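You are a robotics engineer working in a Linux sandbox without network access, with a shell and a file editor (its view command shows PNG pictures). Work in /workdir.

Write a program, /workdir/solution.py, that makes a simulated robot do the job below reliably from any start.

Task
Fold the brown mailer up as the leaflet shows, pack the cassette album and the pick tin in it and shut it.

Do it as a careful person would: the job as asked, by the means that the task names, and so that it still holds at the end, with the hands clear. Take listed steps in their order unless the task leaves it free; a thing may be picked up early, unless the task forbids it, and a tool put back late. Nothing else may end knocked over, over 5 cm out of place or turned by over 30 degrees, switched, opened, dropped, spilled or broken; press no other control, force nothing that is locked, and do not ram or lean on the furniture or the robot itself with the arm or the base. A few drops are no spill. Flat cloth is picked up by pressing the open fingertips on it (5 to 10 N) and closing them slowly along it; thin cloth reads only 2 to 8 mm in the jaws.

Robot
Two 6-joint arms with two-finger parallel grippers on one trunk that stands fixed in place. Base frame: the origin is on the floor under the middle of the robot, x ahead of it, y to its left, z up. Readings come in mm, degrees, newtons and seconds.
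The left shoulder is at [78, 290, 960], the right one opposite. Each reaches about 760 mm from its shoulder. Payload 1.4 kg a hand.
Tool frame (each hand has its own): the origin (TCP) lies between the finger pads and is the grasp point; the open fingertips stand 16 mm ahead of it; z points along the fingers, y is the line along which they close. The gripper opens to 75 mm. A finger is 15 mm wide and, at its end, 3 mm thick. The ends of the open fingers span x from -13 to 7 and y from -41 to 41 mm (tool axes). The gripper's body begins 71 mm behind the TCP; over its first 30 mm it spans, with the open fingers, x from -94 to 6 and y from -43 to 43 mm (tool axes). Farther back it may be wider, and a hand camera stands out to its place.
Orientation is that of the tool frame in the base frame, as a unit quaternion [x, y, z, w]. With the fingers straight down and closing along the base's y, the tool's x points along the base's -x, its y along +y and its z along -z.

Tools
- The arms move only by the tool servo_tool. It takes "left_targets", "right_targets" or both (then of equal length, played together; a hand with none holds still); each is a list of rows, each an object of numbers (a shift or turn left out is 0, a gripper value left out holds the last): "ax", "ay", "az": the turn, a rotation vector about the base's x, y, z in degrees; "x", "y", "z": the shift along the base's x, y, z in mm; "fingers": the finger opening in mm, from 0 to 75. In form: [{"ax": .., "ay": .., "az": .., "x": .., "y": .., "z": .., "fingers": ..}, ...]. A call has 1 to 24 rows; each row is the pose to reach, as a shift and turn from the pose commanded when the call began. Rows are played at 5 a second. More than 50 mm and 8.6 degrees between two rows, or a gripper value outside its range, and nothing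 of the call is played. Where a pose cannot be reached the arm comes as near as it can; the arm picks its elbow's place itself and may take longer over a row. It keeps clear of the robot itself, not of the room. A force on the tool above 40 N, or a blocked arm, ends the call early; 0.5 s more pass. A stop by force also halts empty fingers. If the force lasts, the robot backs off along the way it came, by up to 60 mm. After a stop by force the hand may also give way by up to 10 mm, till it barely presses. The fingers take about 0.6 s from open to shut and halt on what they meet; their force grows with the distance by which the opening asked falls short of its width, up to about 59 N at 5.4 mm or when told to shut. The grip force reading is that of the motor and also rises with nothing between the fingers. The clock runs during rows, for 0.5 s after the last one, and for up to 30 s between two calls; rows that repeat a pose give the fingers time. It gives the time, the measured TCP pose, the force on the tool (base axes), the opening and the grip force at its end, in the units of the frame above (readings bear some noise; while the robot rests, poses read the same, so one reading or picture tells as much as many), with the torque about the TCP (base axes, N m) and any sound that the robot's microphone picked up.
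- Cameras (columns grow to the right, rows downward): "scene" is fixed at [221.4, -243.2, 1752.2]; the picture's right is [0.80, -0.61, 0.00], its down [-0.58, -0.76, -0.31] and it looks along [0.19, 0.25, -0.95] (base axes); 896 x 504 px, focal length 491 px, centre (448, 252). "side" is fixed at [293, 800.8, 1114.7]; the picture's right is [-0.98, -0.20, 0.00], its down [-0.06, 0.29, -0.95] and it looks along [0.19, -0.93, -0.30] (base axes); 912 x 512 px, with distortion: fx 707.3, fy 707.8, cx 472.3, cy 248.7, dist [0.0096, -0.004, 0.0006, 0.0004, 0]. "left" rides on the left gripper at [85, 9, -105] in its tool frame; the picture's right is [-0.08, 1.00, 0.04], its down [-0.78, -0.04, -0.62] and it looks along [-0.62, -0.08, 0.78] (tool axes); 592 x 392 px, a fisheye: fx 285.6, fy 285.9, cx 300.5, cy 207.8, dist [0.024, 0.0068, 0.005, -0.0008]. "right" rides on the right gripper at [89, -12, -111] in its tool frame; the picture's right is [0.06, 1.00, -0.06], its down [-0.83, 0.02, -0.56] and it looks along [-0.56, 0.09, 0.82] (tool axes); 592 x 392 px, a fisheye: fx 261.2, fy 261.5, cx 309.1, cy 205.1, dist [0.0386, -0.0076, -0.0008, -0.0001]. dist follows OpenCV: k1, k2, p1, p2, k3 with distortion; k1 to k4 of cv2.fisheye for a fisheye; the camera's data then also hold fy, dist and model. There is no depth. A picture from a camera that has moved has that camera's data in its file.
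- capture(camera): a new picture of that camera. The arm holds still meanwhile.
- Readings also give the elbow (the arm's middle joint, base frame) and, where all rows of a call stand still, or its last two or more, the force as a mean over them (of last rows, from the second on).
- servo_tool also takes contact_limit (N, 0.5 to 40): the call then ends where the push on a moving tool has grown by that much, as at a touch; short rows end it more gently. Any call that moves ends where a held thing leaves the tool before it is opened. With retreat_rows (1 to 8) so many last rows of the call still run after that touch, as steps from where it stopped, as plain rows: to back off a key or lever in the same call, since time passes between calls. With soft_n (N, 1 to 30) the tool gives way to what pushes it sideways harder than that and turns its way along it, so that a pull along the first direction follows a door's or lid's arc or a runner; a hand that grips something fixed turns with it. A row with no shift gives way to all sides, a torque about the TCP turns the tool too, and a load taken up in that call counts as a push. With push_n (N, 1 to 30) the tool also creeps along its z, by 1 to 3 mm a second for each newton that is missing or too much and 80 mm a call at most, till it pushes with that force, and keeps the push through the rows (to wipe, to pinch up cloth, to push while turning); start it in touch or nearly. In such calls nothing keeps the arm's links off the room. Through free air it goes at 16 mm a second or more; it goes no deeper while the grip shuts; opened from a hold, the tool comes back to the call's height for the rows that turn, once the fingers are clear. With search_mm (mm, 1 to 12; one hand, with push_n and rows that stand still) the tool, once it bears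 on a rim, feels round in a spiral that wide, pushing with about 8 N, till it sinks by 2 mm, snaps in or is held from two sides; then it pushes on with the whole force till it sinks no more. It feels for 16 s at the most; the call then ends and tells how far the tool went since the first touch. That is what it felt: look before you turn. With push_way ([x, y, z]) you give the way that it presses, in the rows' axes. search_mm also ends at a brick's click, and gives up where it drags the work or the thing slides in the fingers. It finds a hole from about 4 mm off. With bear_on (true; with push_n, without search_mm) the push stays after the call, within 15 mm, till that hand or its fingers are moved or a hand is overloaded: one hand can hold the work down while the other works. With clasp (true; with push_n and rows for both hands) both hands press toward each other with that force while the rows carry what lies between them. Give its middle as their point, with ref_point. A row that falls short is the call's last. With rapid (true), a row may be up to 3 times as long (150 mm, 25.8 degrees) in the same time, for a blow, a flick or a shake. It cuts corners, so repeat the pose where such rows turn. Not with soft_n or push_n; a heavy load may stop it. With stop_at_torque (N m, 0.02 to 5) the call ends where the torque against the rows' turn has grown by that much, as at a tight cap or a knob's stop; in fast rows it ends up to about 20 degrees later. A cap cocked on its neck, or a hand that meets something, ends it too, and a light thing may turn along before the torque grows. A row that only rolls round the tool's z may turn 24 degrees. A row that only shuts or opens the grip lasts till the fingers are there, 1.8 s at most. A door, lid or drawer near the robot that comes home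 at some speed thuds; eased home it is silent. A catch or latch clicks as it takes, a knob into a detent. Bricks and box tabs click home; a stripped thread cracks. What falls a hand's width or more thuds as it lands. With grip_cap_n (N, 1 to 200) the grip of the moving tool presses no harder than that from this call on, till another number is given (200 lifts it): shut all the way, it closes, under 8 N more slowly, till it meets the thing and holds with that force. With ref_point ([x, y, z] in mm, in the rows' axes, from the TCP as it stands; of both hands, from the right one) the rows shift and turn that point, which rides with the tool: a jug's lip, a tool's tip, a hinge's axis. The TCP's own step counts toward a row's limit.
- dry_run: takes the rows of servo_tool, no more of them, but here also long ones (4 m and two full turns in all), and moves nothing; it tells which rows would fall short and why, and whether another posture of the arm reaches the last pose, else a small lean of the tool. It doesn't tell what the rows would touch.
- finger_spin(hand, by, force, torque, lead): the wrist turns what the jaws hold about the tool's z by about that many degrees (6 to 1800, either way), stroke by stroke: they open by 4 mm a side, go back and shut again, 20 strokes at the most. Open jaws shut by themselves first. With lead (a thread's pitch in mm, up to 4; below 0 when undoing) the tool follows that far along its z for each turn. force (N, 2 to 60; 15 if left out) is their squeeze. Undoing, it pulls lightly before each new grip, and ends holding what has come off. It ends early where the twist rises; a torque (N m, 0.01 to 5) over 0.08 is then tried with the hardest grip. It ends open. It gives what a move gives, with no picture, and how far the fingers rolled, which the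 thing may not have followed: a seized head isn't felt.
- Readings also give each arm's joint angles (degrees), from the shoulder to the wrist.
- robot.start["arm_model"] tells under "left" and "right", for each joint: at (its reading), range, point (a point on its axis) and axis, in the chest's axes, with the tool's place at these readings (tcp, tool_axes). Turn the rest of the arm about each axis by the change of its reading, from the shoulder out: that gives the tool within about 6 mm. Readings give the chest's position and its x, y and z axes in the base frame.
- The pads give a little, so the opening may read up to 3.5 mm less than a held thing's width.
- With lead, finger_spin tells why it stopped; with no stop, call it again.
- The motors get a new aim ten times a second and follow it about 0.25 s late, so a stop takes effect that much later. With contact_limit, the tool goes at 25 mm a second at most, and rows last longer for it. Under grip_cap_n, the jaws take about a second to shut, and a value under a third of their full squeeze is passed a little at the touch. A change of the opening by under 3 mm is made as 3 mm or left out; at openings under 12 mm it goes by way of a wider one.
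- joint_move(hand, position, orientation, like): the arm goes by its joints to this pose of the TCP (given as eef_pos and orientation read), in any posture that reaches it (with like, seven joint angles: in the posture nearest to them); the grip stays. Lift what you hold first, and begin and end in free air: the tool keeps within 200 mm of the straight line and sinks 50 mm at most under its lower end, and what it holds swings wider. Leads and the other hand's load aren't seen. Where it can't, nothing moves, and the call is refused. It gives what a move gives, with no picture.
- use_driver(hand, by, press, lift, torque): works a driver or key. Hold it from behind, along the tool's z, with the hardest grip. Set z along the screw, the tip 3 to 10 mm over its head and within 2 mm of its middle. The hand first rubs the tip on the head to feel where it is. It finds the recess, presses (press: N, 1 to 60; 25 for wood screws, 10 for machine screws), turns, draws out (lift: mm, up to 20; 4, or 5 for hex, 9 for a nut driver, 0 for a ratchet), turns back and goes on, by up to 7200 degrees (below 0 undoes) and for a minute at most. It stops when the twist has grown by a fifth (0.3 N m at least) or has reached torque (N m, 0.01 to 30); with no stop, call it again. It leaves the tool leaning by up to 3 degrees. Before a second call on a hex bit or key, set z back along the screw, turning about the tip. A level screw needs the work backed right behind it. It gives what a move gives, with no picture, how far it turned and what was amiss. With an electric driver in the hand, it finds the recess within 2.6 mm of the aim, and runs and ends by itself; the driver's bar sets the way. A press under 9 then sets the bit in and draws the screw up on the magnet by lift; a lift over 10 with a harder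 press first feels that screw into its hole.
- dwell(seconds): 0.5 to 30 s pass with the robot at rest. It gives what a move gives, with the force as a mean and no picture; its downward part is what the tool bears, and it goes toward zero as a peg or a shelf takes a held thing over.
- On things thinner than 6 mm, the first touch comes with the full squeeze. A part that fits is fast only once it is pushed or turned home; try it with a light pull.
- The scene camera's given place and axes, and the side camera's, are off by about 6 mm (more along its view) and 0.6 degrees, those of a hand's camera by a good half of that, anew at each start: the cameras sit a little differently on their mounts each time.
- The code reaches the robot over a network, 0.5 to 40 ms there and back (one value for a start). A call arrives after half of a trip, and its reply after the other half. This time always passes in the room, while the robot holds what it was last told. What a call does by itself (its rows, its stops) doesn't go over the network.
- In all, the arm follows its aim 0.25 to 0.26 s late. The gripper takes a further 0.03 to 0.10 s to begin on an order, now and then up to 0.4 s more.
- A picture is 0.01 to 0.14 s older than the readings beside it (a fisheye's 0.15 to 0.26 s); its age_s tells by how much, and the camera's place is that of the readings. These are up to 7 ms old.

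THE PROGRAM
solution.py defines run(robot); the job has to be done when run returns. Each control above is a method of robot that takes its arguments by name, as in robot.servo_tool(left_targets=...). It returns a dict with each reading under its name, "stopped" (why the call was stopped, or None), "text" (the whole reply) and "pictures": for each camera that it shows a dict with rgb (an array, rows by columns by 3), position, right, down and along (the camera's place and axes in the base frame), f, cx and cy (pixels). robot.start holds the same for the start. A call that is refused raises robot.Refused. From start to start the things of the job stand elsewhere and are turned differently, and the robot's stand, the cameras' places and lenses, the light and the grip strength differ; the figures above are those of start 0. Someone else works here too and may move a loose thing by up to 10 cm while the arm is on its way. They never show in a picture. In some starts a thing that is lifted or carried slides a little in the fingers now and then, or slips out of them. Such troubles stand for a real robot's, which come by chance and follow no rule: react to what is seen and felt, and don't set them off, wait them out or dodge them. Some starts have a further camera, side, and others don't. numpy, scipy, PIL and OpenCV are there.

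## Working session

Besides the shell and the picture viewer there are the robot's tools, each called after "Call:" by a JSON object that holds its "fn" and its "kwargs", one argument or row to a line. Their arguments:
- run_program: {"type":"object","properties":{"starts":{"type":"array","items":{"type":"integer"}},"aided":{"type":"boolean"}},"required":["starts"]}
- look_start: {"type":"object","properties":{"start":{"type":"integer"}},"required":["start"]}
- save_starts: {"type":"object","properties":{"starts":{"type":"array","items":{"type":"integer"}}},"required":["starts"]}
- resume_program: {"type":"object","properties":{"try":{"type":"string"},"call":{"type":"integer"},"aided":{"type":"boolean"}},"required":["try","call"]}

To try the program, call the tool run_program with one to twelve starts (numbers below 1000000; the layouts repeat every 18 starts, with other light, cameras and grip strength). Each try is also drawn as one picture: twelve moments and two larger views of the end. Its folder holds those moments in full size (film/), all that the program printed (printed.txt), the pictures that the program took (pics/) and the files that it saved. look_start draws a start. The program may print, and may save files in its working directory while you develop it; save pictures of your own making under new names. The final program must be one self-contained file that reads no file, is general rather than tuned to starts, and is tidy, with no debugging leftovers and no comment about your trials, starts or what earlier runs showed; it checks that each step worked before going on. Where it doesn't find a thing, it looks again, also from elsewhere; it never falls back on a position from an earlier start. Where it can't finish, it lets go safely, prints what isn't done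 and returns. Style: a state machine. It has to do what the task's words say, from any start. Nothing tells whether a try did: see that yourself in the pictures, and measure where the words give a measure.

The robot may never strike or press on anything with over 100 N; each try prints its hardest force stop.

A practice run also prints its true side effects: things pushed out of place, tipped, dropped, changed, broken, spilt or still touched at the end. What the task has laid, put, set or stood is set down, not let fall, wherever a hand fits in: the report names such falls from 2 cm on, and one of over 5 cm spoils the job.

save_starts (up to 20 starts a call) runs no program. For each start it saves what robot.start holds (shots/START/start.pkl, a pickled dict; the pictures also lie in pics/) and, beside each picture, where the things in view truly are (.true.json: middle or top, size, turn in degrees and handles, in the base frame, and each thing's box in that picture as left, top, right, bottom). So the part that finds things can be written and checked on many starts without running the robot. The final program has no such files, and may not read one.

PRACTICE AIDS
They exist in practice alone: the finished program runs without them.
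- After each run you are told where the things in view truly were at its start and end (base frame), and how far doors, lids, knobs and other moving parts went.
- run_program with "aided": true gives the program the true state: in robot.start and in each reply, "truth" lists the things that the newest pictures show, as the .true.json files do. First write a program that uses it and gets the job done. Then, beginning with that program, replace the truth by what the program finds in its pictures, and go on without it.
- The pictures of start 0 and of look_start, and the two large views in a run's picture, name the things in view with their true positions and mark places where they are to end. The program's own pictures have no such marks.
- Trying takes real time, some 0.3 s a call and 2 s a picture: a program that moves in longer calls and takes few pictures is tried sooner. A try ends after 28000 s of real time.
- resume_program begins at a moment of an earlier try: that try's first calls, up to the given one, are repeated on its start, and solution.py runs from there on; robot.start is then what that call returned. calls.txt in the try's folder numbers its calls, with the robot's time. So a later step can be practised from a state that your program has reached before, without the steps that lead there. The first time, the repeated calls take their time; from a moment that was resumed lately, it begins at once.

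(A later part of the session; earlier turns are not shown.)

View /workdir/shots/0/pics/000_scene.png

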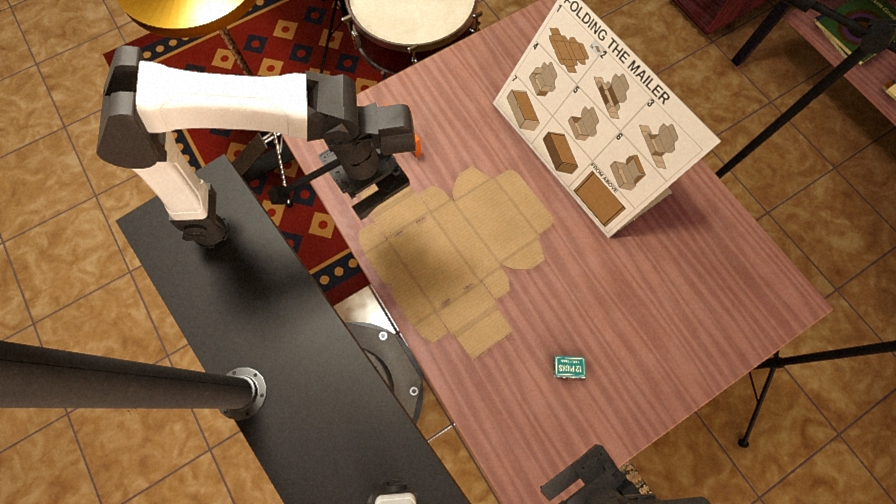

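View /workdir/shots/0/pics/000_side.png

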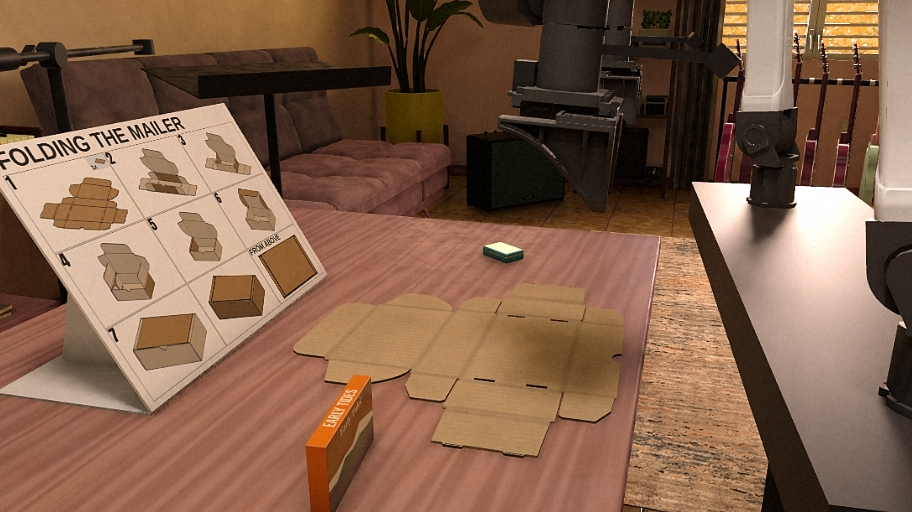

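```bash
cd /workdir && mkdir -p v dev && python3 -c "
import json,pickle,cv2,numpy as np
ims=[]
for i in range(18):
    s=pickle.load(open(f'shots/{i}/start.pkl','rb'))
    T={}
    for c in s['pictures']:
        for t in json.load(open(f'shots/{i}/pics/000_{c}.true.json'))['things']: T[t['name']]=t
    print(i, list(s['pictures']), s['left_eef_pos'], s['right_eef_pos'], s['pictures']['scene']['position'], s['pictures']['scene']['f'], s['pictures']['side']['position'] if 'side' in s['pictures'] else None)
    for n in T:
        if n in ['brown mailer','cassette album','pick tin','brown mailer inside'] or not n.startswith('brown'): print('   ',{k:v for k,v in T[n].items() if k!='box'})
    ims.append(cv2.resize(s['pictures']['scene']['rgb'],(597,336),interpolation=cv2.INTER_AREA))
for k in range(2):
    M=np.vstack([np.hstack(ims[9*k+3*r:9*k+3*r+3]) for r in range(3)])
    cv2.imwrite(f'v/all{k}.png',M[:,:,::-1])
im=cv2.imread('shots/0/pics/000_side.png')
src=np.float32([[-22,138],[225,103],[328,275],[150,412]])
H=cv2.getPerspectiveTransform(src,np.float32([[0,0],[1400,0],[1400,1100],[0,1100]]))
cv2.imwrite('v/leaf.png',cv2.warpPerspective(im,H,(1400,1100),flags=cv2.INTER_CUBIC))
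"
```

```text
0 ['scene', 'right', 'left', 'side'] [302.8, 145.5, 970.7] [265.4, -458.6, 970.2] [ 221.4 -243.2 1752.2] 490.7 [ 293.   800.8 1114.7]
    {'name': 'brown mailer', 'centre': [386.0, 23.0, 739.0], 'size': [196.0, 113.0, 3.0], 'yaw': -93.0, 'tilt': 0, 'foot_top_z': [737.0, 740.0]}
    {'name': 'cassette album', 'centre': [509.0, 304.0, 771.0], 'size': [118.0, 17.0, 68.0], 'yaw': -88.0, 'tilt': 0, 'foot_top_z': [737.0, 805.0]}
    {'name': 'brown mailer inside', 'top': [390.0, 23.0, 740.0], 'size': [152.0, 86.0], 'yaw': -93.0}
    {'name': 'pick tin', 'centre': [470.0, -324.0, 746.0], 'size': [62.0, 41.0, 17.0], 'yaw': 140.0, 'tilt': 0, 'foot_top_z': [737.0, 754.0]}
1 ['scene', 'right', 'left', 'side'] [289.8, 411.6, 957.7] [220.9, -507.5, 960.7] [ 201.2  123.4 1833.1] 434.6 [ -287.  -1074.7  1215.4]
    {'name': 'brown mailer', 'centre': [449.0, -113.0, 750.0], 'size': [182.0, 117.0, 3.0], 'yaw': -90.0, 'tilt': 0, 'foot_top_z': [748.0, 751.0]}
    {'name': 'cassette album', 'centre': [571.0, 206.0, 782.0], 'size': [111.0, 17.0, 68.0], 'yaw': -89.0, 'tilt': 0, 'foot_top_z': [748.0, 816.0]}
    {'name': 'brown mailer inside', 'top': [453.0, -113.0, 751.0], 'size': [138.0, 90.0], 'yaw': -90.0}
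    {'name': 'pick tin', 'centre': [613.0, -450.0, 756.0], 'size': [58.0, 39.0, 15.0], 'yaw': -142.0, 'tilt': 0, 'foot_top_z': [748.0, 763.0]}
    {'name': 'hi-hat stand top cymbal', 'centre': [382.0, 816.0, 869.0], 'moves': 'slides', 'axis': [0.0, 0.0, -1.0], 'now': -0.0, 'shut_open': [0.0, 28.0]}
2 ['scene', 'right', 'left', 'side'] [246.6, 478.2, 963.7] [273.0, -445.8, 976.9] [ 200.9 -106.3 1814.8] 528.3 [ 245.8 -900.  1073.5]
    {'name': 'brown mailer', 'centre': [336.0, 31.0, 732.0], 'size': [194.0, 118.0, 3.0], 'yaw': -83.0, 'tilt': 0, 'foot_top_z': [730.0, 733.0]}
    {'name': 'cassette album', 'centre': [438.0, 333.0, 764.0], 'size': [104.0, 17.0, 67.0], 'yaw': -77.0, 'tilt': 0, 'foot_top_z': [730.0, 797.0]}
    {'name': 'brown mailer inside', 'top': [340.0, 31.0, 733.0], 'size': [150.0, 91.0], 'yaw': -83.0}
    {'name': 'pick tin', 'centre': [485.0, -270.0, 738.0], 'size': [57.0, 38.0, 16.0], 'yaw': -80.0, 'tilt': 0, 'foot_top_z': [730.0, 746.0]}
3 ['scene', 'right', 'left', 'side'] [254.8, 97.6, 1005.3] [311.0, -122.8, 1006.4] [ 538.   168.6 1731.3] 547.2 [  70.9  768.6 1105.1]
    {'name': 'brown mailer', 'centre': [350.0, 1.0, 741.0], 'size': [201.0, 111.0, 3.0], 'yaw': -86.0, 'tilt': 0, 'foot_top_z': [739.0, 742.0]}
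    {'name': 'cassette album', 'centre': [410.0, 318.0, 773.0], 'size': [107.0, 18.0, 67.0], 'yaw': -92.0, 'tilt': 0, 'foot_top_z': [739.0, 806.0]}
    {'name': 'brown mailer inside', 'top': [353.0, 1.0, 742.0], 'size': [157.0, 84.0], 'yaw': -86.0}
    {'name': 'pick tin', 'centre': [463.0, -319.0, 747.0], 'size': [64.0, 43.0, 15.0], 'yaw': 129.0, 'tilt': 0, 'foot_top_z': [739.0, 755.0]}
4 ['scene', 'right', 'left', 'side'] [324.6, 81.1, 959.8] [307.7, -129.1, 998.8] [ 353.8  251.8 1750. ] 491.4 [ 406.9  762.7 1273.8]
    {'name': 'brown mailer', 'centre': [359.0, -17.0, 748.0], 'size': [204.0, 114.0, 3.0], 'yaw': -107.0, 'tilt': 0, 'foot_top_z': [747.0, 750.0]}
    {'name': 'cassette album', 'centre': [485.0, 283.0, 784.0], 'size': [102.0, 16.0, 74.0], 'yaw': -102.0, 'tilt': 0, 'foot_top_z': [747.0, 820.0]}
    {'name': 'brown mailer inside', 'top': [363.0, -18.0, 750.0], 'size': [159.0, 88.0], 'yaw': -107.0}
    {'name': 'pick tin', 'centre': [513.0, -402.0, 755.0], 'size': [63.0, 42.0, 17.0], 'yaw': 149.0, 'tilt': 0, 'foot_top_z': [747.0, 764.0]}
5 ['scene', 'right', 'left', 'side'] [282.2, 423.2, 956.1] [318.0, -234.2, 1013.0] [ 147.9 -188.3 1826.6] 456.1 [ 149.8 -911.5 1209.8]
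    {'name': 'brown mailer', 'centre': [297.0, -27.0, 747.0], 'size': [195.0, 129.0, 3.0], 'yaw': -103.0, 'tilt': 0, 'foot_top_z': [746.0, 749.0]}
    {'name': 'cassette album', 'centre': [426.0, 261.0, 780.0], 'size': [116.0, 18.0, 69.0], 'yaw': -85.0, 'tilt': 0, 'foot_top_z': [746.0, 815.0]}
    {'name': 'brown mailer inside', 'top': [301.0, -28.0, 749.0], 'size': [151.0, 102.0], 'yaw': -103.0}
    {'name': 'pick tin', 'centre': [357.0, -467.0, 754.0], 'size': [56.0, 37.0, 17.0], 'yaw': -48.0, 'tilt': 0, 'foot_top_z': [746.0, 762.0]}
6 ['scene', 'right', 'left', 'side'] [334.2, 209.4, 960.0] [268.7, -55.4, 1007.3] [ 184.9  -60.1 1738.6] 556.7 [  170.2 -1049.7  1291.7]
    {'name': 'brown mailer', 'centre': [357.0, 89.0, 749.0], 'size': [177.0, 126.0, 3.0], 'yaw': -93.0, 'tilt': 0, 'foot_top_z': [747.0, 750.0]}
    {'name': 'cassette album', 'centre': [508.0, 390.0, 781.0], 'size': [110.0, 18.0, 67.0], 'yaw': -86.0, 'tilt': 0, 'foot_top_z': [747.0, 814.0]}
    {'name': 'brown mailer inside', 'top': [361.0, 89.0, 750.0], 'size': [133.0, 99.0], 'yaw': -93.0}
    {'name': 'pick tin', 'centre': [443.0, -272.0, 755.0], 'size': [61.0, 41.0, 16.0], 'yaw': -27.0, 'tilt': 0, 'foot_top_z': [747.0, 763.0]}
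7 ['scene', 'right', 'left', 'side'] [271.2, 44.9, 952.4] [341.5, -197.4, 952.4] [ 120.6 -272.9 1742.8] 491.9 [  40.1 -837.8 1253.2]
    {'name': 'brown mailer', 'centre': [359.0, -78.0, 732.0], 'size': [201.0, 112.0, 3.0], 'yaw': -80.0, 'tilt': 0, 'foot_top_z': [731.0, 734.0]}
    {'name': 'cassette album', 'centre': [421.0, 233.0, 763.0], 'size': [113.0, 18.0, 66.0], 'yaw': -89.0, 'tilt': 0, 'foot_top_z': [731.0, 796.0]}
    {'name': 'brown mailer inside', 'top': [363.0, -77.0, 734.0], 'size': [156.0, 85.0], 'yaw': -80.0}
    {'name': 'pick tin', 'centre': [465.0, -437.0, 738.0], 'size': [56.0, 37.0, 15.0], 'yaw': 109.0, 'tilt': 0, 'foot_top_z': [731.0, 746.0]}
8 ['scene', 'right', 'left', 'side'] [239.3, 489.5, 988.4] [278.4, -435.7, 962.7] [ 254.1 -157.4 1838.8] 575.8 [ 628.8 -897.2 1085.1]
    {'name': 'brown mailer', 'centre': [403.0, 60.0, 751.0], 'size': [200.0, 112.0, 3.0], 'yaw': -102.0, 'tilt': 0, 'foot_top_z': [750.0, 753.0]}
    {'name': 'cassette album', 'centre': [475.0, 360.0, 784.0], 'size': [106.0, 17.0, 67.0], 'yaw': -65.0, 'tilt': 0, 'foot_top_z': [750.0, 817.0]}
    {'name': 'brown mailer inside', 'top': [406.0, 59.0, 753.0], 'size': [155.0, 85.0], 'yaw': -102.0}
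    {'name': 'pick tin', 'centre': [582.0, -247.0, 758.0], 'size': [63.0, 42.0, 16.0], 'yaw': -98.0, 'tilt': 0, 'foot_top_z': [750.0, 766.0]}
9 ['scene', 'right', 'left', 'side'] [314.2, 111.2, 980.2] [354.6, -173.5, 955.5] [ 179.2 -236.  1711.8] 679.3 [ 107.6  712.6 1104.3]
    {'name': 'brown mailer', 'centre': [417.0, -45.0, 744.0], 'size': [198.0, 114.0, 3.0], 'yaw': -89.0, 'tilt': 0, 'foot_top_z': [742.0, 745.0]}
    {'name': 'cassette album', 'centre': [451.0, 272.0, 779.0], 'size': [101.0, 17.0, 74.0], 'yaw': -82.0, 'tilt': 0, 'foot_top_z': [742.0, 816.0]}
    {'name': 'brown mailer inside', 'top': [421.0, -45.0, 745.0], 'size': [154.0, 88.0], 'yaw': -89.0}
    {'name': 'pick tin', 'centre': [508.0, -384.0, 751.0], 'size': [65.0, 43.0, 17.0], 'yaw': -33.0, 'tilt': 0, 'foot_top_z': [742.0, 759.0]}
10 ['scene', 'right', 'left', 'side'] [318.1, 234.3, 958.7] [290.7, -409.8, 982.9] [ 328.8 -259.1 1799.2] 484.9 [-107.   767.3 1078.7]
    {'name': 'brown mailer', 'centre': [448.0, 128.0, 739.0], 'size': [200.0, 107.0, 3.0], 'yaw': -91.0, 'tilt': 0, 'foot_top_z': [737.0, 740.0]}
    {'name': 'cassette album', 'centre': [489.0, 434.0, 770.0], 'size': [111.0, 17.0, 66.0], 'yaw': -74.0, 'tilt': 0, 'foot_top_z': [737.0, 803.0]}
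    {'name': 'brown mailer inside', 'top': [452.0, 128.0, 740.0], 'size': [156.0, 80.0], 'yaw': -91.0}
    {'name': 'pick tin', 'centre': [594.0, -239.0, 745.0], 'size': [58.0, 39.0, 15.0], 'yaw': -95.0, 'tilt': 0, 'foot_top_z': [737.0, 752.0]}
11 ['scene', 'right', 'left', 'side'] [314.6, 116.1, 944.4] [317.7, -102.2, 944.5] [ 131.  -211.4 1696.1] 580.6 [ 117.7 -784.2 1058.1]
    {'name': 'brown mailer', 'centre': [304.0, 9.0, 733.0], 'size': [187.0, 111.0, 3.0], 'yaw': -63.0, 'tilt': 0, 'foot_top_z': [732.0, 735.0]}
    {'name': 'cassette album', 'centre': [381.0, 329.0, 765.0], 'size': [115.0, 16.0, 67.0], 'yaw': -91.0, 'tilt': 0, 'foot_top_z': [732.0, 798.0]}
    {'name': 'brown mailer inside', 'top': [308.0, 10.0, 735.0], 'size': [143.0, 84.0], 'yaw': -63.0}
    {'name': 'pick tin', 'centre': [459.0, -310.0, 739.0], 'size': [58.0, 39.0, 16.0], 'yaw': 56.0, 'tilt': 0, 'foot_top_z': [732.0, 747.0]}
12 ['scene', 'right', 'left', 'side'] [305.0, 140.1, 957.8] [353.9, -175.5, 958.1] [ 350.9 -193.1 1751.4] 521.2 [  73.4  696.8 1175.2]
    {'name': 'brown mailer', 'centre': [365.0, -18.0, 747.0], 'size': [187.0, 120.0, 3.0], 'yaw': -63.0, 'tilt': 0, 'foot_top_z': [745.0, 748.0]}
    {'name': 'cassette album', 'centre': [418.0, 287.0, 783.0], 'size': [117.0, 17.0, 75.0], 'yaw': -118.0, 'tilt': 0, 'foot_top_z': [745.0, 821.0]}
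    {'name': 'brown mailer inside', 'top': [368.0, -16.0, 748.0], 'size': [143.0, 93.0], 'yaw': -63.0}
    {'name': 'pick tin', 'centre': [489.0, -366.0, 753.0], 'size': [59.0, 39.0, 16.0], 'yaw': -22.0, 'tilt': 0, 'foot_top_z': [745.0, 761.0]}
13 ['scene', 'right', 'left', 'side'] [296.1, 153.5, 1007.4] [320.9, -91.5, 955.2] [ 754.8   37.3 1756.3] 549.4 [ 213.6  843.4 1217.1]
    {'name': 'brown mailer', 'centre': [437.0, 77.0, 744.0], 'size': [205.0, 111.0, 3.0], 'yaw': -89.0, 'tilt': 0, 'foot_top_z': [742.0, 745.0]}
    {'name': 'cassette album', 'centre': [494.0, 377.0, 777.0], 'size': [109.0, 17.0, 69.0], 'yaw': -79.0, 'tilt': 0, 'foot_top_z': [742.0, 811.0]}
    {'name': 'brown mailer inside', 'top': [441.0, 77.0, 745.0], 'size': [161.0, 84.0], 'yaw': -89.0}
    {'name': 'pick tin', 'centre': [520.0, -260.0, 751.0], 'size': [60.0, 40.0, 17.0], 'yaw': 12.0, 'tilt': 0, 'foot_top_z': [742.0, 759.0]}
14 ['scene', 'right', 'left', 'side'] [324.4, 87.1, 959.0] [281.6, -179.8, 1022.0] [ 404.9 -181.2 2171.8] 597.3 [ 112.  1061.7 1369.3]
    {'name': 'brown mailer', 'centre': [300.0, -60.0, 748.0], 'size': [206.0, 119.0, 3.0], 'yaw': -86.0, 'tilt': 0, 'foot_top_z': [746.0, 749.0]}
    {'name': 'cassette album', 'centre': [384.0, 245.0, 783.0], 'size': [106.0, 16.0, 73.0], 'yaw': -103.0, 'tilt': 0, 'foot_top_z': [746.0, 820.0]}
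    {'name': 'brown mailer inside', 'top': [304.0, -60.0, 749.0], 'size': [162.0, 92.0], 'yaw': -86.0}
    {'name': 'pick tin', 'centre': [343.0, -424.0, 754.0], 'size': [65.0, 43.0, 15.0], 'yaw': 67.0, 'tilt': 0, 'foot_top_z': [746.0, 762.0]}
15 ['scene', 'right', 'left', 'side'] [311.1, 546.4, 951.3] [311.3, -120.7, 977.5] [  43.8 -165.4 2149.5] 692.4 [ 361.2 -814.3 1282.6]
    {'name': 'brown mailer', 'centre': [395.0, 54.0, 732.0], 'size': [192.0, 119.0, 3.0], 'yaw': -86.0, 'tilt': 0, 'foot_top_z': [730.0, 733.0]}
    {'name': 'cassette album', 'centre': [452.0, 348.0, 763.0], 'size': [101.0, 16.0, 65.0], 'yaw': -77.0, 'tilt': 0, 'foot_top_z': [730.0, 795.0]}
    {'name': 'brown mailer inside', 'top': [399.0, 54.0, 733.0], 'size': [148.0, 92.0], 'yaw': -86.0}
    {'name': 'pick tin', 'centre': [528.0, -348.0, 738.0], 'size': [64.0, 43.0, 16.0], 'yaw': -162.0, 'tilt': 0, 'foot_top_z': [730.0, 746.0]}
    {'name': 'snare drum first tension screw', 'centre': [484.0, 760.0, 694.0], 'handles': [[484.0, 760.0, 704.0]], 'moves': 'turns', 'axis': [0.0, 0.0, -1.0], 'pivot': [484.0, 760.0, 694.0], 'now': -0.0, 'shut_open': [0.0, 360.0]}
16 ['scene', 'right', 'left', 'side'] [323.3, 82.5, 946.9] [322.5, -227.6, 969.5] [ -86.1 -218.2 2049.2] 692.4 [  53.8 -891.6 1083.6]
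    {'name': 'brown mailer', 'centre': [332.0, -42.0, 735.0], 'size': [197.0, 123.0, 3.0], 'yaw': -94.0, 'tilt': 0, 'foot_top_z': [734.0, 737.0]}
    {'name': 'cassette album', 'centre': [445.0, 255.0, 771.0], 'size': [101.0, 18.0, 75.0], 'yaw': -90.0, 'tilt': 0, 'foot_top_z': [734.0, 808.0]}
    {'name': 'brown mailer inside', 'top': [336.0, -42.0, 737.0], 'size': [153.0, 97.0], 'yaw': -94.0}
    {'name': 'pick tin', 'centre': [329.0, -445.0, 742.0], 'size': [60.0, 40.0, 16.0], 'yaw': 75.0, 'tilt': 0, 'foot_top_z': [734.0, 749.0]}
17 ['scene', 'right', 'left', 'side'] [301.3, 388.2, 956.3] [308.1, -308.3, 1028.4] [ 273.9 -314.9 1802.1] 545.1 [ 231.4 -955.3 1114.1]
    {'name': 'brown mailer', 'centre': [342.0, -113.0, 746.0], 'size': [188.0, 122.0, 3.0], 'yaw': -89.0, 'tilt': 0, 'foot_top_z': [744.0, 747.0]}
    {'name': 'cassette album', 'centre': [436.0, 190.0, 781.0], 'size': [106.0, 17.0, 72.0], 'yaw': -86.0, 'tilt': 0, 'foot_top_z': [744.0, 817.0]}
    {'name': 'brown mailer inside', 'top': [346.0, -113.0, 747.0], 'size': [143.0, 95.0], 'yaw': -89.0}
    {'name': 'pick tin', 'centre': [390.0, -486.0, 752.0], 'size': [60.0, 40.0, 15.0], 'yaw': -106.0, 'tilt': 0, 'foot_top_z': [744.0, 760.0]}
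    {'name': 'snare drum first tension screw', 'centre': [525.0, 606.0, 708.0], 'handles': [[525.0, 606.0, 718.0]], 'moves': 'turns', 'axis': [0.0, 0.0, -1.0], 'pivot': [525.0, 606.0, 708.0], 'now': -0.0, 'shut_open': [0.0, 360.0]}
    {'name': 'snare drum second tension screw', 'centre': [618.0, 430.0, 708.0], 'handles': [[618.0, 430.0, 718.0]], 'moves': 'turns', 'axis': [0.0, 0.0, -1.0], 'pivot': [618.0, 430.0, 708.0], 'now': -0.0, 'shut_open': [0.0, 360.0]}
```

View /workdir/v/all0.png

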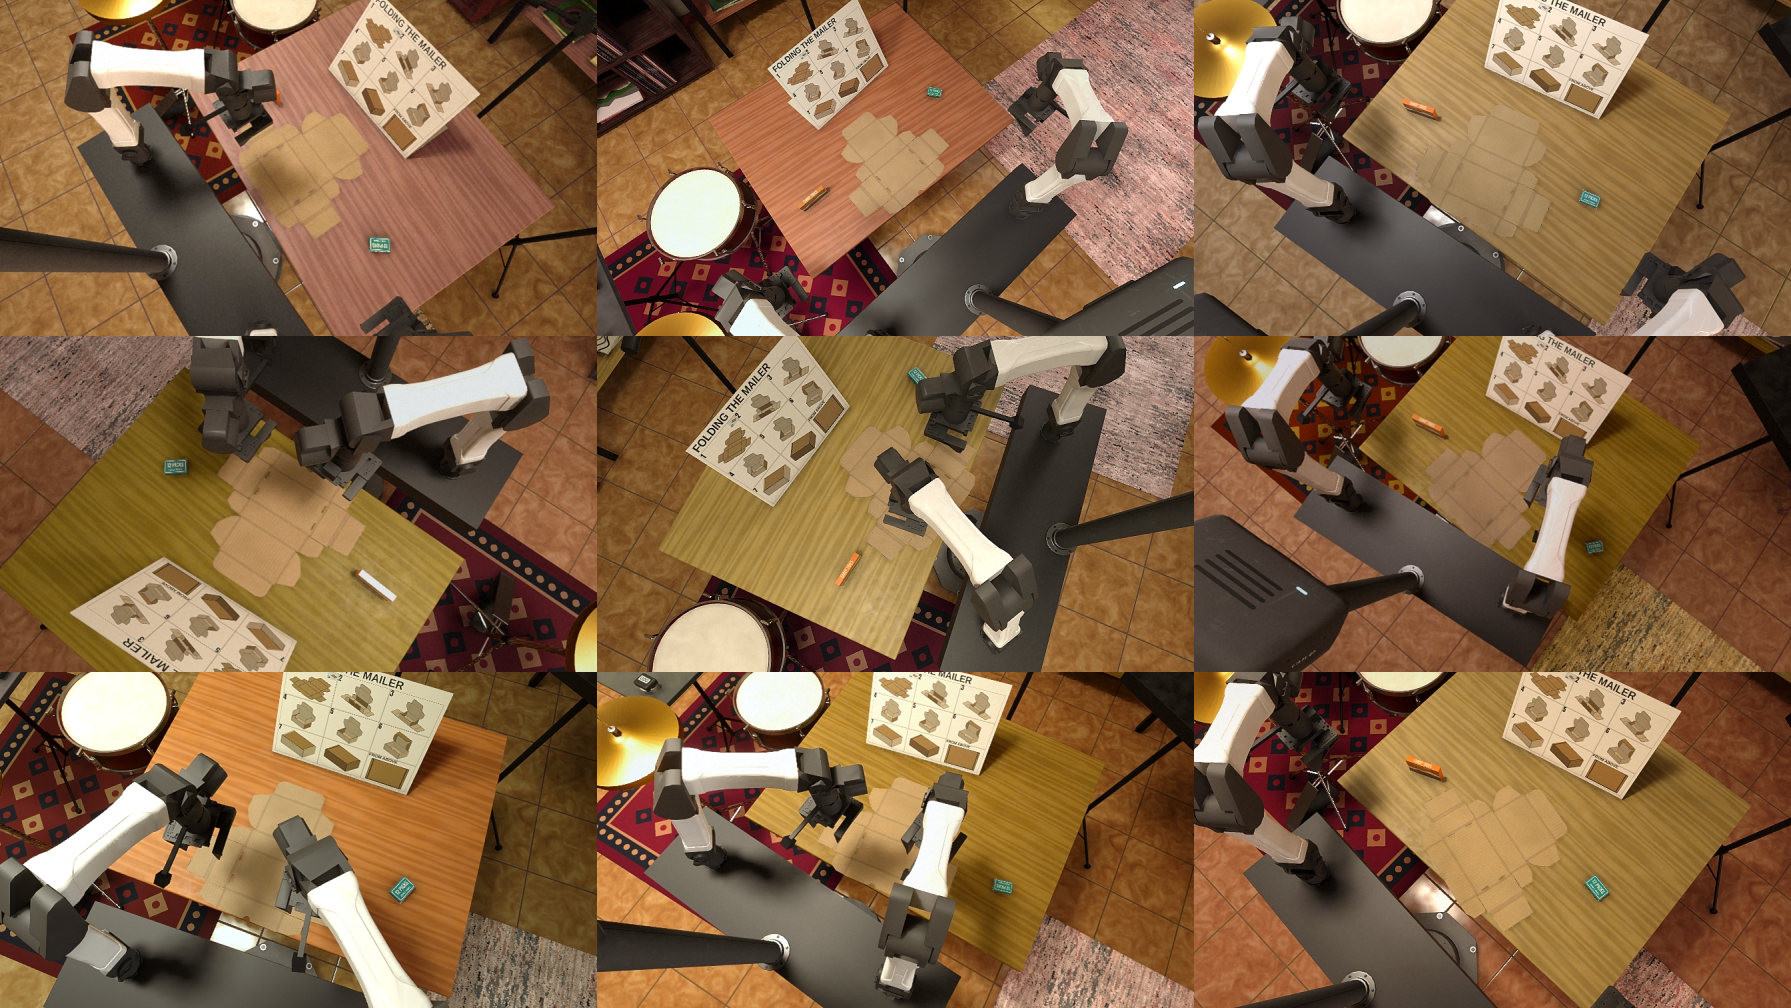

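View /workdir/v/leaf.png

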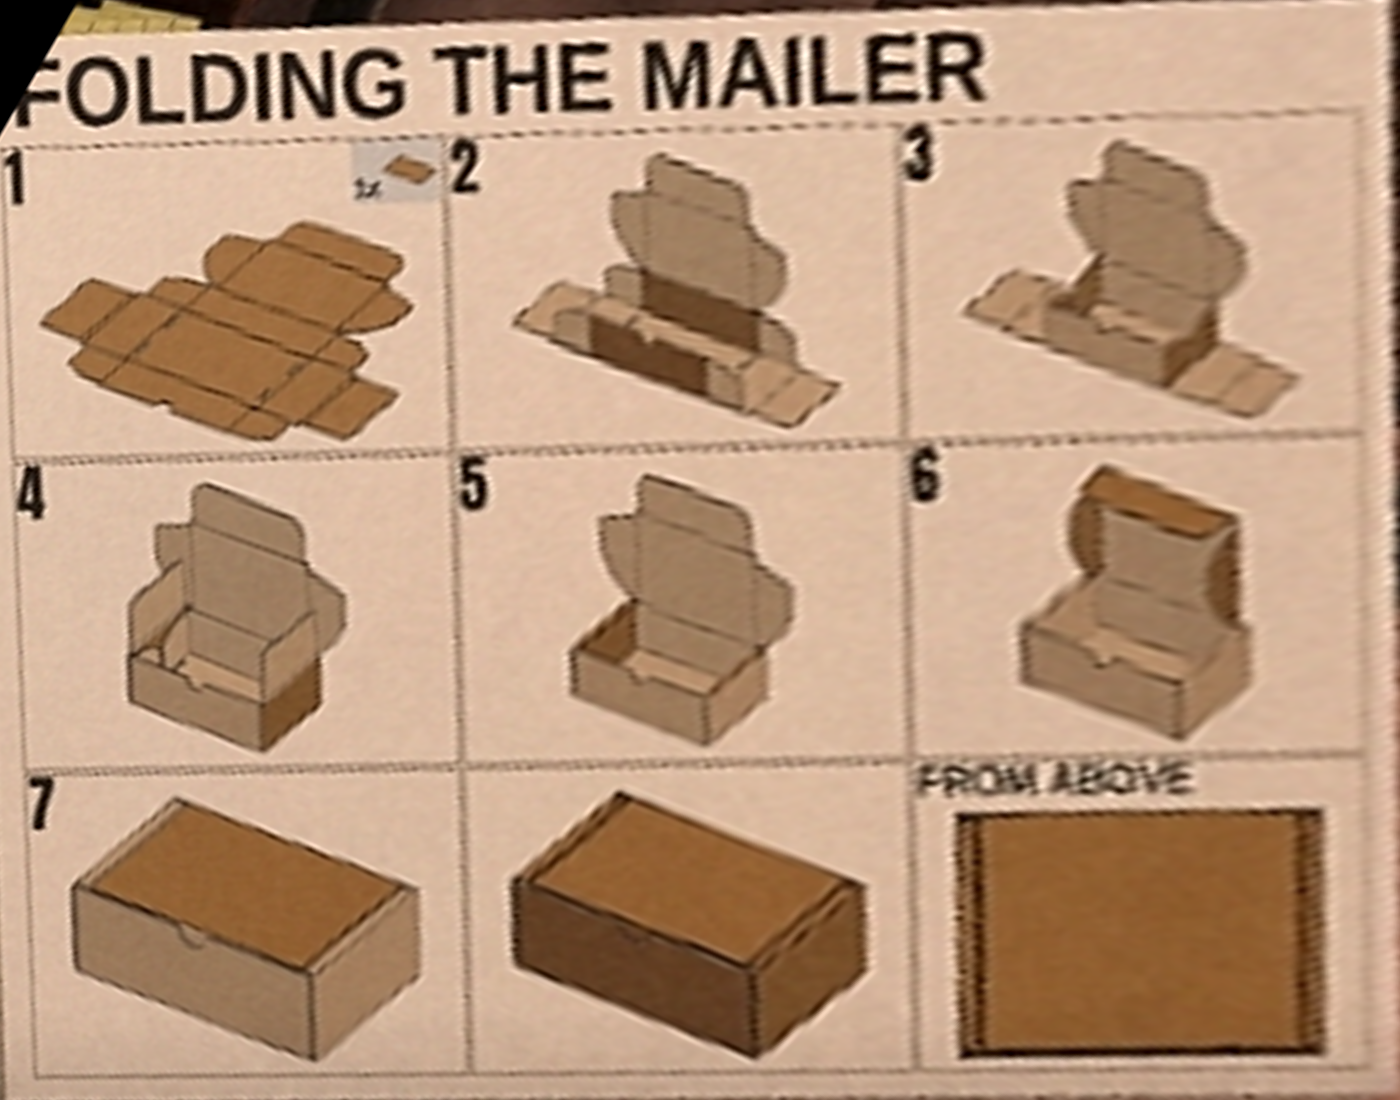

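View /workdir/v/all1.png

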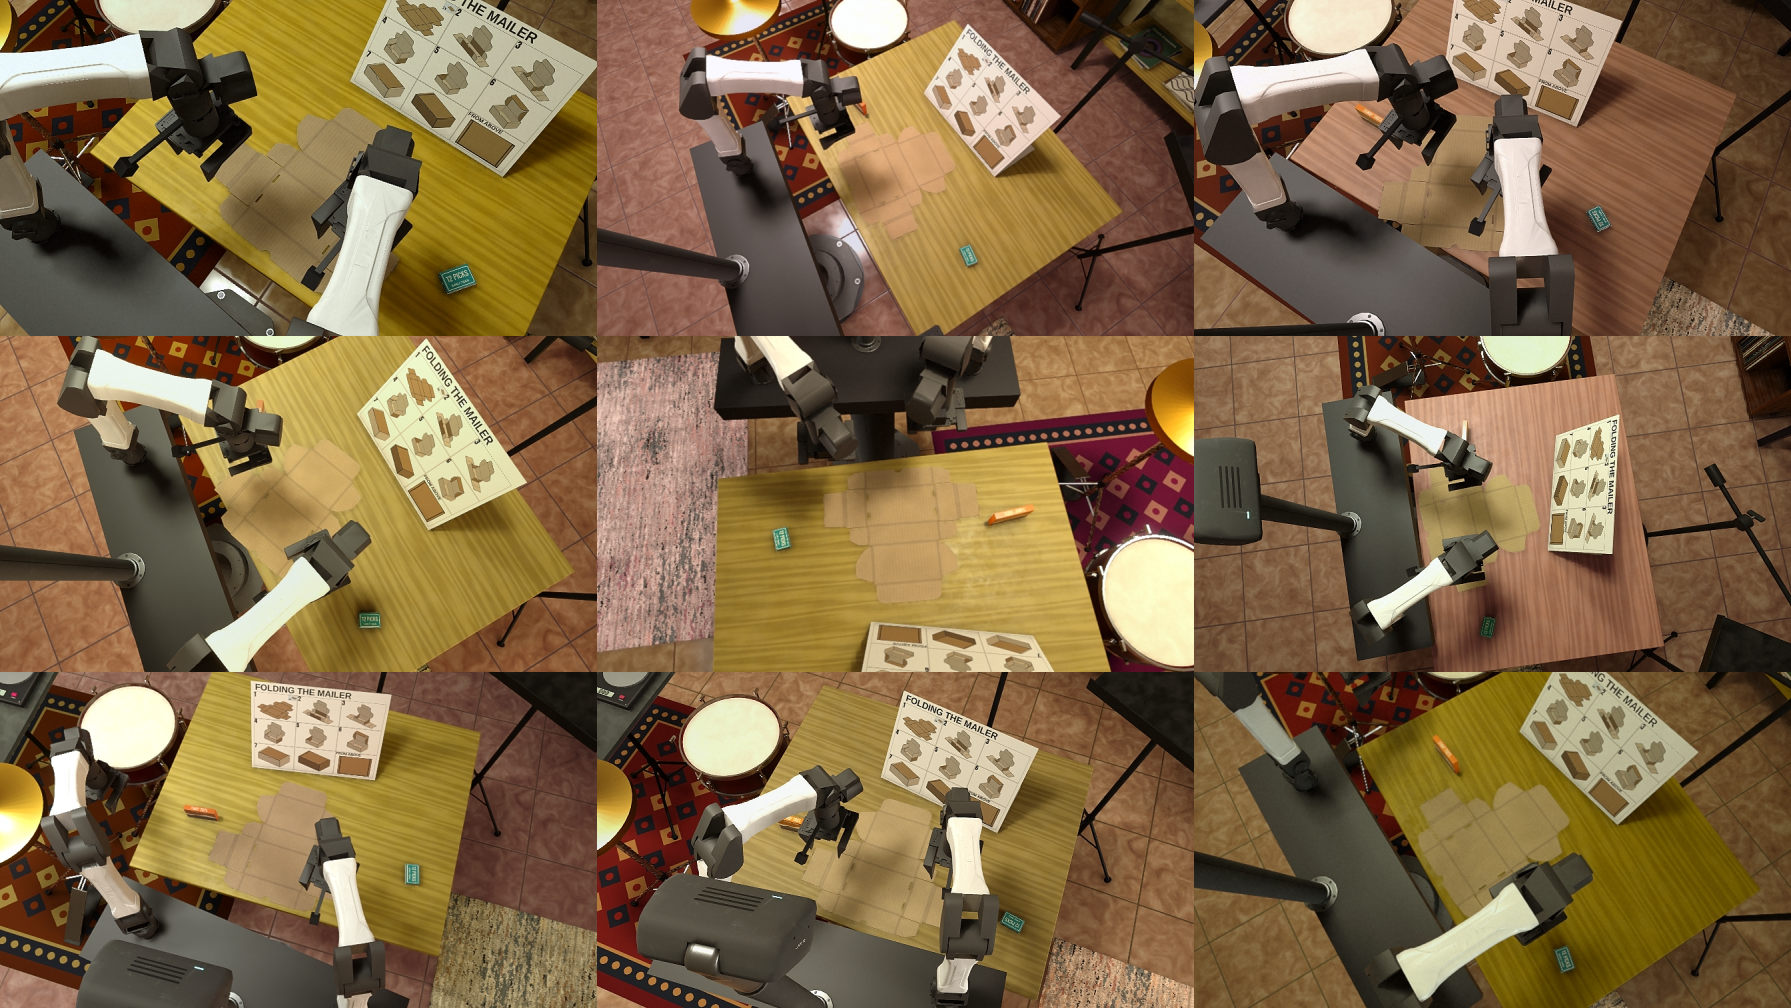

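```bash
cd /workdir && python3 -c "
import cv2,numpy as np
ims=[cv2.imread(f'shots/{i}/pics/000_side.png') for i in [3,11,12,9]]
ims=[cv2.resize(i,(912,512)) for i in ims]
cv2.imwrite('v/sides.png',np.vstack([np.hstack(ims[:2]),np.hstack(ims[2:])]))
"
```

```text
(no output)
```

View /workdir/v/sides.png

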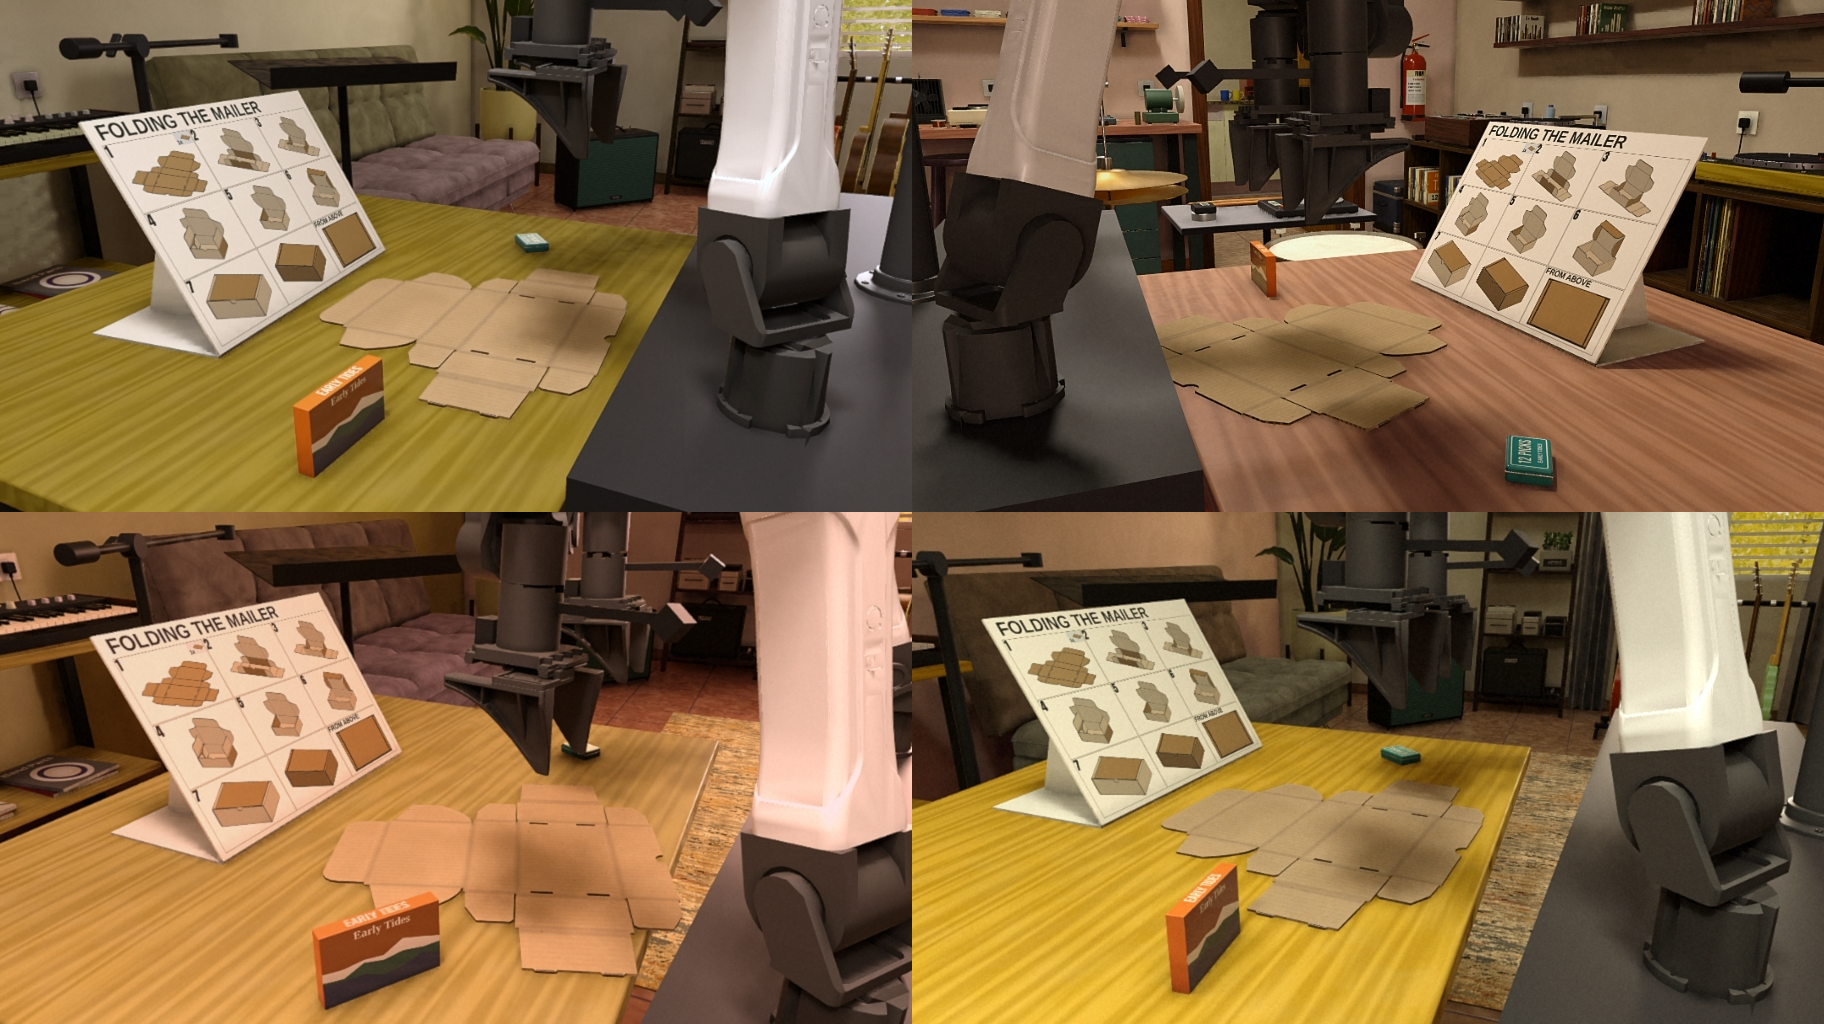

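```bash
cd /workdir && cat > solution.py <<'EOF'
import time, numpy as np
def show(r):
    print({k:(v if k not in('pictures','text','truth') else (list(v) if k=='pictures' else len(v))) for k,v in r.items()})
def run(robot):
    t=time.time()
    r=robot.servo_tool(left_targets=[{"y":20*(i+1)} for i in range(20)])
    print(time.time()-t); show(r); print(r['text'])
    t=time.time()
    r=robot.capture(camera='side'); print(time.time()-t); show(r); print(r['text'])
    print([x['name'] for x in r.get('truth',[])] if isinstance(r.get('truth'),list) else r.get('truth'))
    r=robot.dry_run(left_targets=[{"x":100},{"x":900}]); show(r); print(r['text'])
    t=time.time()
    r=robot.servo_tool(left_targets=[{"az":7.5*(i+1),"fingers":30} for i in range(12)]); print(time.time()-t); show(r)
    r=robot.capture(camera='side')
    r=robot.servo_tool(left_targets=[{"fingers":0}]); show(r)
    r=robot.capture(camera='side')
    r=robot.capture(camera='left')
    r=robot.capture(camera='scene')
    print([x['name'] for x in r.get('truth',[])] if isinstance(r.get('truth'),list) else r.get('truth'))
    t=time.time()
    r=robot.joint_move(hand='right',position=[420,0,900],orientation=[0,1,0,0]); print(time.time()-t); show(r); print(r['text'])
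    r=robot.capture(camera='right')
    print([x for x in r.get('truth',[])] if isinstance(r.get('truth'),list) else r.get('truth'))
    r=robot.dwell(seconds=1); show(r)
EOF
```

```text
(no output)
```

Call:
{"fn": "run_program", "kwargs": {
  "starts": [0],
  "aided": true
}}

```text
start 0: the program crashed; ended at 9 s after 10 calls; force stops 0; side effects: none; picture: runs/002_start0/film.png
truly, at the start (base frame, mm): brown mailer middle [386.0, 23.0, 739.0], turned -93.0 degrees; cassette album middle [509.0, 304.0, 771.0], turned -88.0 degrees; brown mailer inside top [390.0, 23.0, 740.0], turned -93.0 degrees; pick tin middle [470.0, -324.0, 746.0], turned 140.0 degrees; brown mailer left front ear middle [308.0, 147.0, 739.0], turned to -0.0 degrees (shut 90.0, open 0.0); brown mailer left outer wall middle [393.0, 151.0, 739.0], turned to -0.0 degrees (shut 90.0, open 0.0); brown mailer left wall top middle [394.0, 183.0, 739.0], turned to 0.0 degrees (shut 90.0, open 0.0); brown mailer front wall middle [301.0, 27.0, 739.0], turned to 0.0 degrees (shut 90.0, open 0.0); brown mailer left inner wall middle [396.0, 215.0, 739.0], turned to 0.0 degrees (shut 90.0, open 0.0); brown mailer left back ear middle [477.0, 139.0, 739.0], turned to 0.0 degrees (shut 90.0, open 0.0); brown mailer back wall middle [472.0, 19.0, 739.0], turned to -0.0 degrees (shut 90.0, open 0.0); brown mailer right front ear middle [296.0, -93.0, 739.0], turned to -0.0 degrees (shut 90.0, open 0.0); brown mailer right outer wall middle [380.0, -104.0, 739.0], turned to -0.0 degrees (shut 90.0, open 0.0); brown mailer left lid wing middle [562.0, 123.0, 739.0], turned to 0.0 degrees (shut 90.0, open 0.0); brown mailer lid middle [556.0, 15.0, 739.0], turned to -0.0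 degrees (shut 90.0, open 0.0); brown mailer right wall top middle [378.0, -137.0, 739.0], turned to 0.0 degrees (shut 90.0, open 0.0)
truly, at the end (base frame, mm): brown mailer middle [386.0, 23.0, 739.0], turned -93.0 degrees; cassette album middle [509.0, 304.0, 771.0], turned -88.0 degrees; brown mailer inside top [390.0, 23.0, 740.0], turned -93.0 degrees; pick tin middle [470.0, -324.0, 746.0], turned 140.0 degrees; brown mailer right inner wall middle [377.0, -169.0, 739.0], turned to 0.0 degrees (shut 90.0, open 0.0); hi-hat stand top cymbal middle [336.0, 924.0, 859.0], slid to -0.0 (shut 0.0, open 28.0); brown mailer right wall top middle [378.0, -137.0, 739.0], turned to 0.0 degrees (shut 90.0, open 0.0); brown mailer left inner wall middle [396.0, 215.0, 739.0], turned to 0.0 degrees (shut 90.0, open 0.0); brown mailer right front ear middle [296.0, -93.0, 739.0], turned to -0.0 degrees (shut 90.0, open 0.0); brown mailer right outer wall middle [380.0, -104.0, 739.0], turned to -0.0 degrees (shut 90.0, open 0.0); snare drum first tension screw middle [609.0, 699.0, 701.0], turned to -0.0 degrees (shut 0.0, open 360.0); brown mailer left wall top middle [394.0, 183.0, 739.0], turned to 0.0 degrees (shut 90.0, open 0.0)
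truly, parts that move: brown mailer left front ear turns from 90 (shut) to 0 (open) degrees: -0 at the start, -0 to -0 on the way, -0 at the end; brown mailer left outer wall turns from 90 (shut) to 0 (open) degrees: -0 at the start, -0 to -0 on the way, -0 at the end; brown mailer left wall top turns from 90 (shut) to 0 (open) degrees: 0 at the start, 0 to 0 on the way, 0 at the end; brown mailer front wall turns from 90 (shut) to 0 (open) degrees: 0 at the start, 0 to 0 on the way, 0 at the end; brown mailer left inner wall turns from 90 (shut) to 0 (open) degrees: 0 at the start, 0 to 0 on the way, 0 at the end; brown mailer left back ear turns from 90 (shut) to 0 (open) degrees: 0 at the start, 0 to 0 on the way, 0 at the end; brown mailer back wall turns from 90 (shut) to 0 (open) degrees: -0 at the start, -0 to -0 on the way, -0 at the end; brown mailer right front ear turns from 90 (shut) to 0 (open) degrees: -0 at the start, -0 to -0 on the way, -0 at the end
6.0, 1202.0], 'right_eef_pos': [265.5, -458.6, 970.2], 'right_orientation': [0.006, 1.0, -0.003, -0.002], 'right_wrist_force': [-0.1, -1.2, -0.5], 'right_wrist_torque': [0.01, -0.01, 0.0], 'right_finger_gap': 75.1, 'right_grip_force': 0.1, 'right_joint angles': [-32.3, 5.2, 0.0, 101.5, 73.3, 90.5, -31.6], 'right_elbow': [97.2, -323.0, 1223.1], "left joints allow a turn about the tool's z of": [160.0, -80.0], 'chest position': [-0.2, 0.2, 960.0], 'chest axes': [[1.0, 0.0, 0.0], [0.0, 1.0, 0.0], [0.0, 0.0, 1.0]], 'truth': 12, 'pictures': []}
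{'stopped': None, 'text': 847, 't': 8.6, 'left_eef_pos': [301.7, 543.9, 970.7], 'left_orientation': [-0.702, 0.712, 0.001, -0.001], 'left_wrist_force': [1.1, 1.3, 1.8], 'left_mean force': [1.52, 1.62, 0.2], 'left_wrist_torque': [-0.05, 0.02, 0.03], 'left_finger_gap': 0.0, 'left_grip_force': 40.8, 'left_joint angles': [-49.8, 23.4, 0.0, 78.4, 78.3, 90.2, 39.4], 'left_elbow': [141.0, 396.0, 1202.0], 'right_eef_pos': [265.5, -458.6, 970.2], 'right_orientation': [0.006, 1.0, -0.003, -0.002], 'right_wrist_force': [0.8, 0.0, 0.2], 'right_mean force': [-0.2, -0.08, -0.21], 'right_wrist_torque': [-0.03, -0.01, 0.01], 'right_finger_gap': 75.1, 'right_grip_force': 0.1, 'right_joint angles': [-32.3, 5.2, 0.0, 101.5, 73.3, 90.5, -31.6], 'right_elbow': [97.2, -323.0, 1223.1], "left joints allow a turn about the tool's z of": [160.0, -80.0], 'chest position': [-0.2, 0.2, 960.0], 'chest axes': [[1.0, 0.0, 0.0], [0.0, 1.0, 0.0], [0.0, 0.0, 1.0]], 'truth': 12, 'pictures': []}
['brown mailer', 'cassette album', 'brown mailer inside', 'pick tin', 'brown mailer right inner wall', 'hi-hat stand top cymbal', 'brown mailer right wall top', 'brown mailer left inner wall', 'brown mailer right front ear', 'brown mailer right outer wall', 'snare drum first tension screw', 'brown mailer left wall top']
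Traceback (most recent call last):
  File "solution.py", line 21, in run
    r=robot.joint_move(hand='right',position=[420,0,900],orientation=[0,1,0,0]); print(time.time()-t); show(r); print(r['text'])
Refused: it found no way there; nothing moved
```

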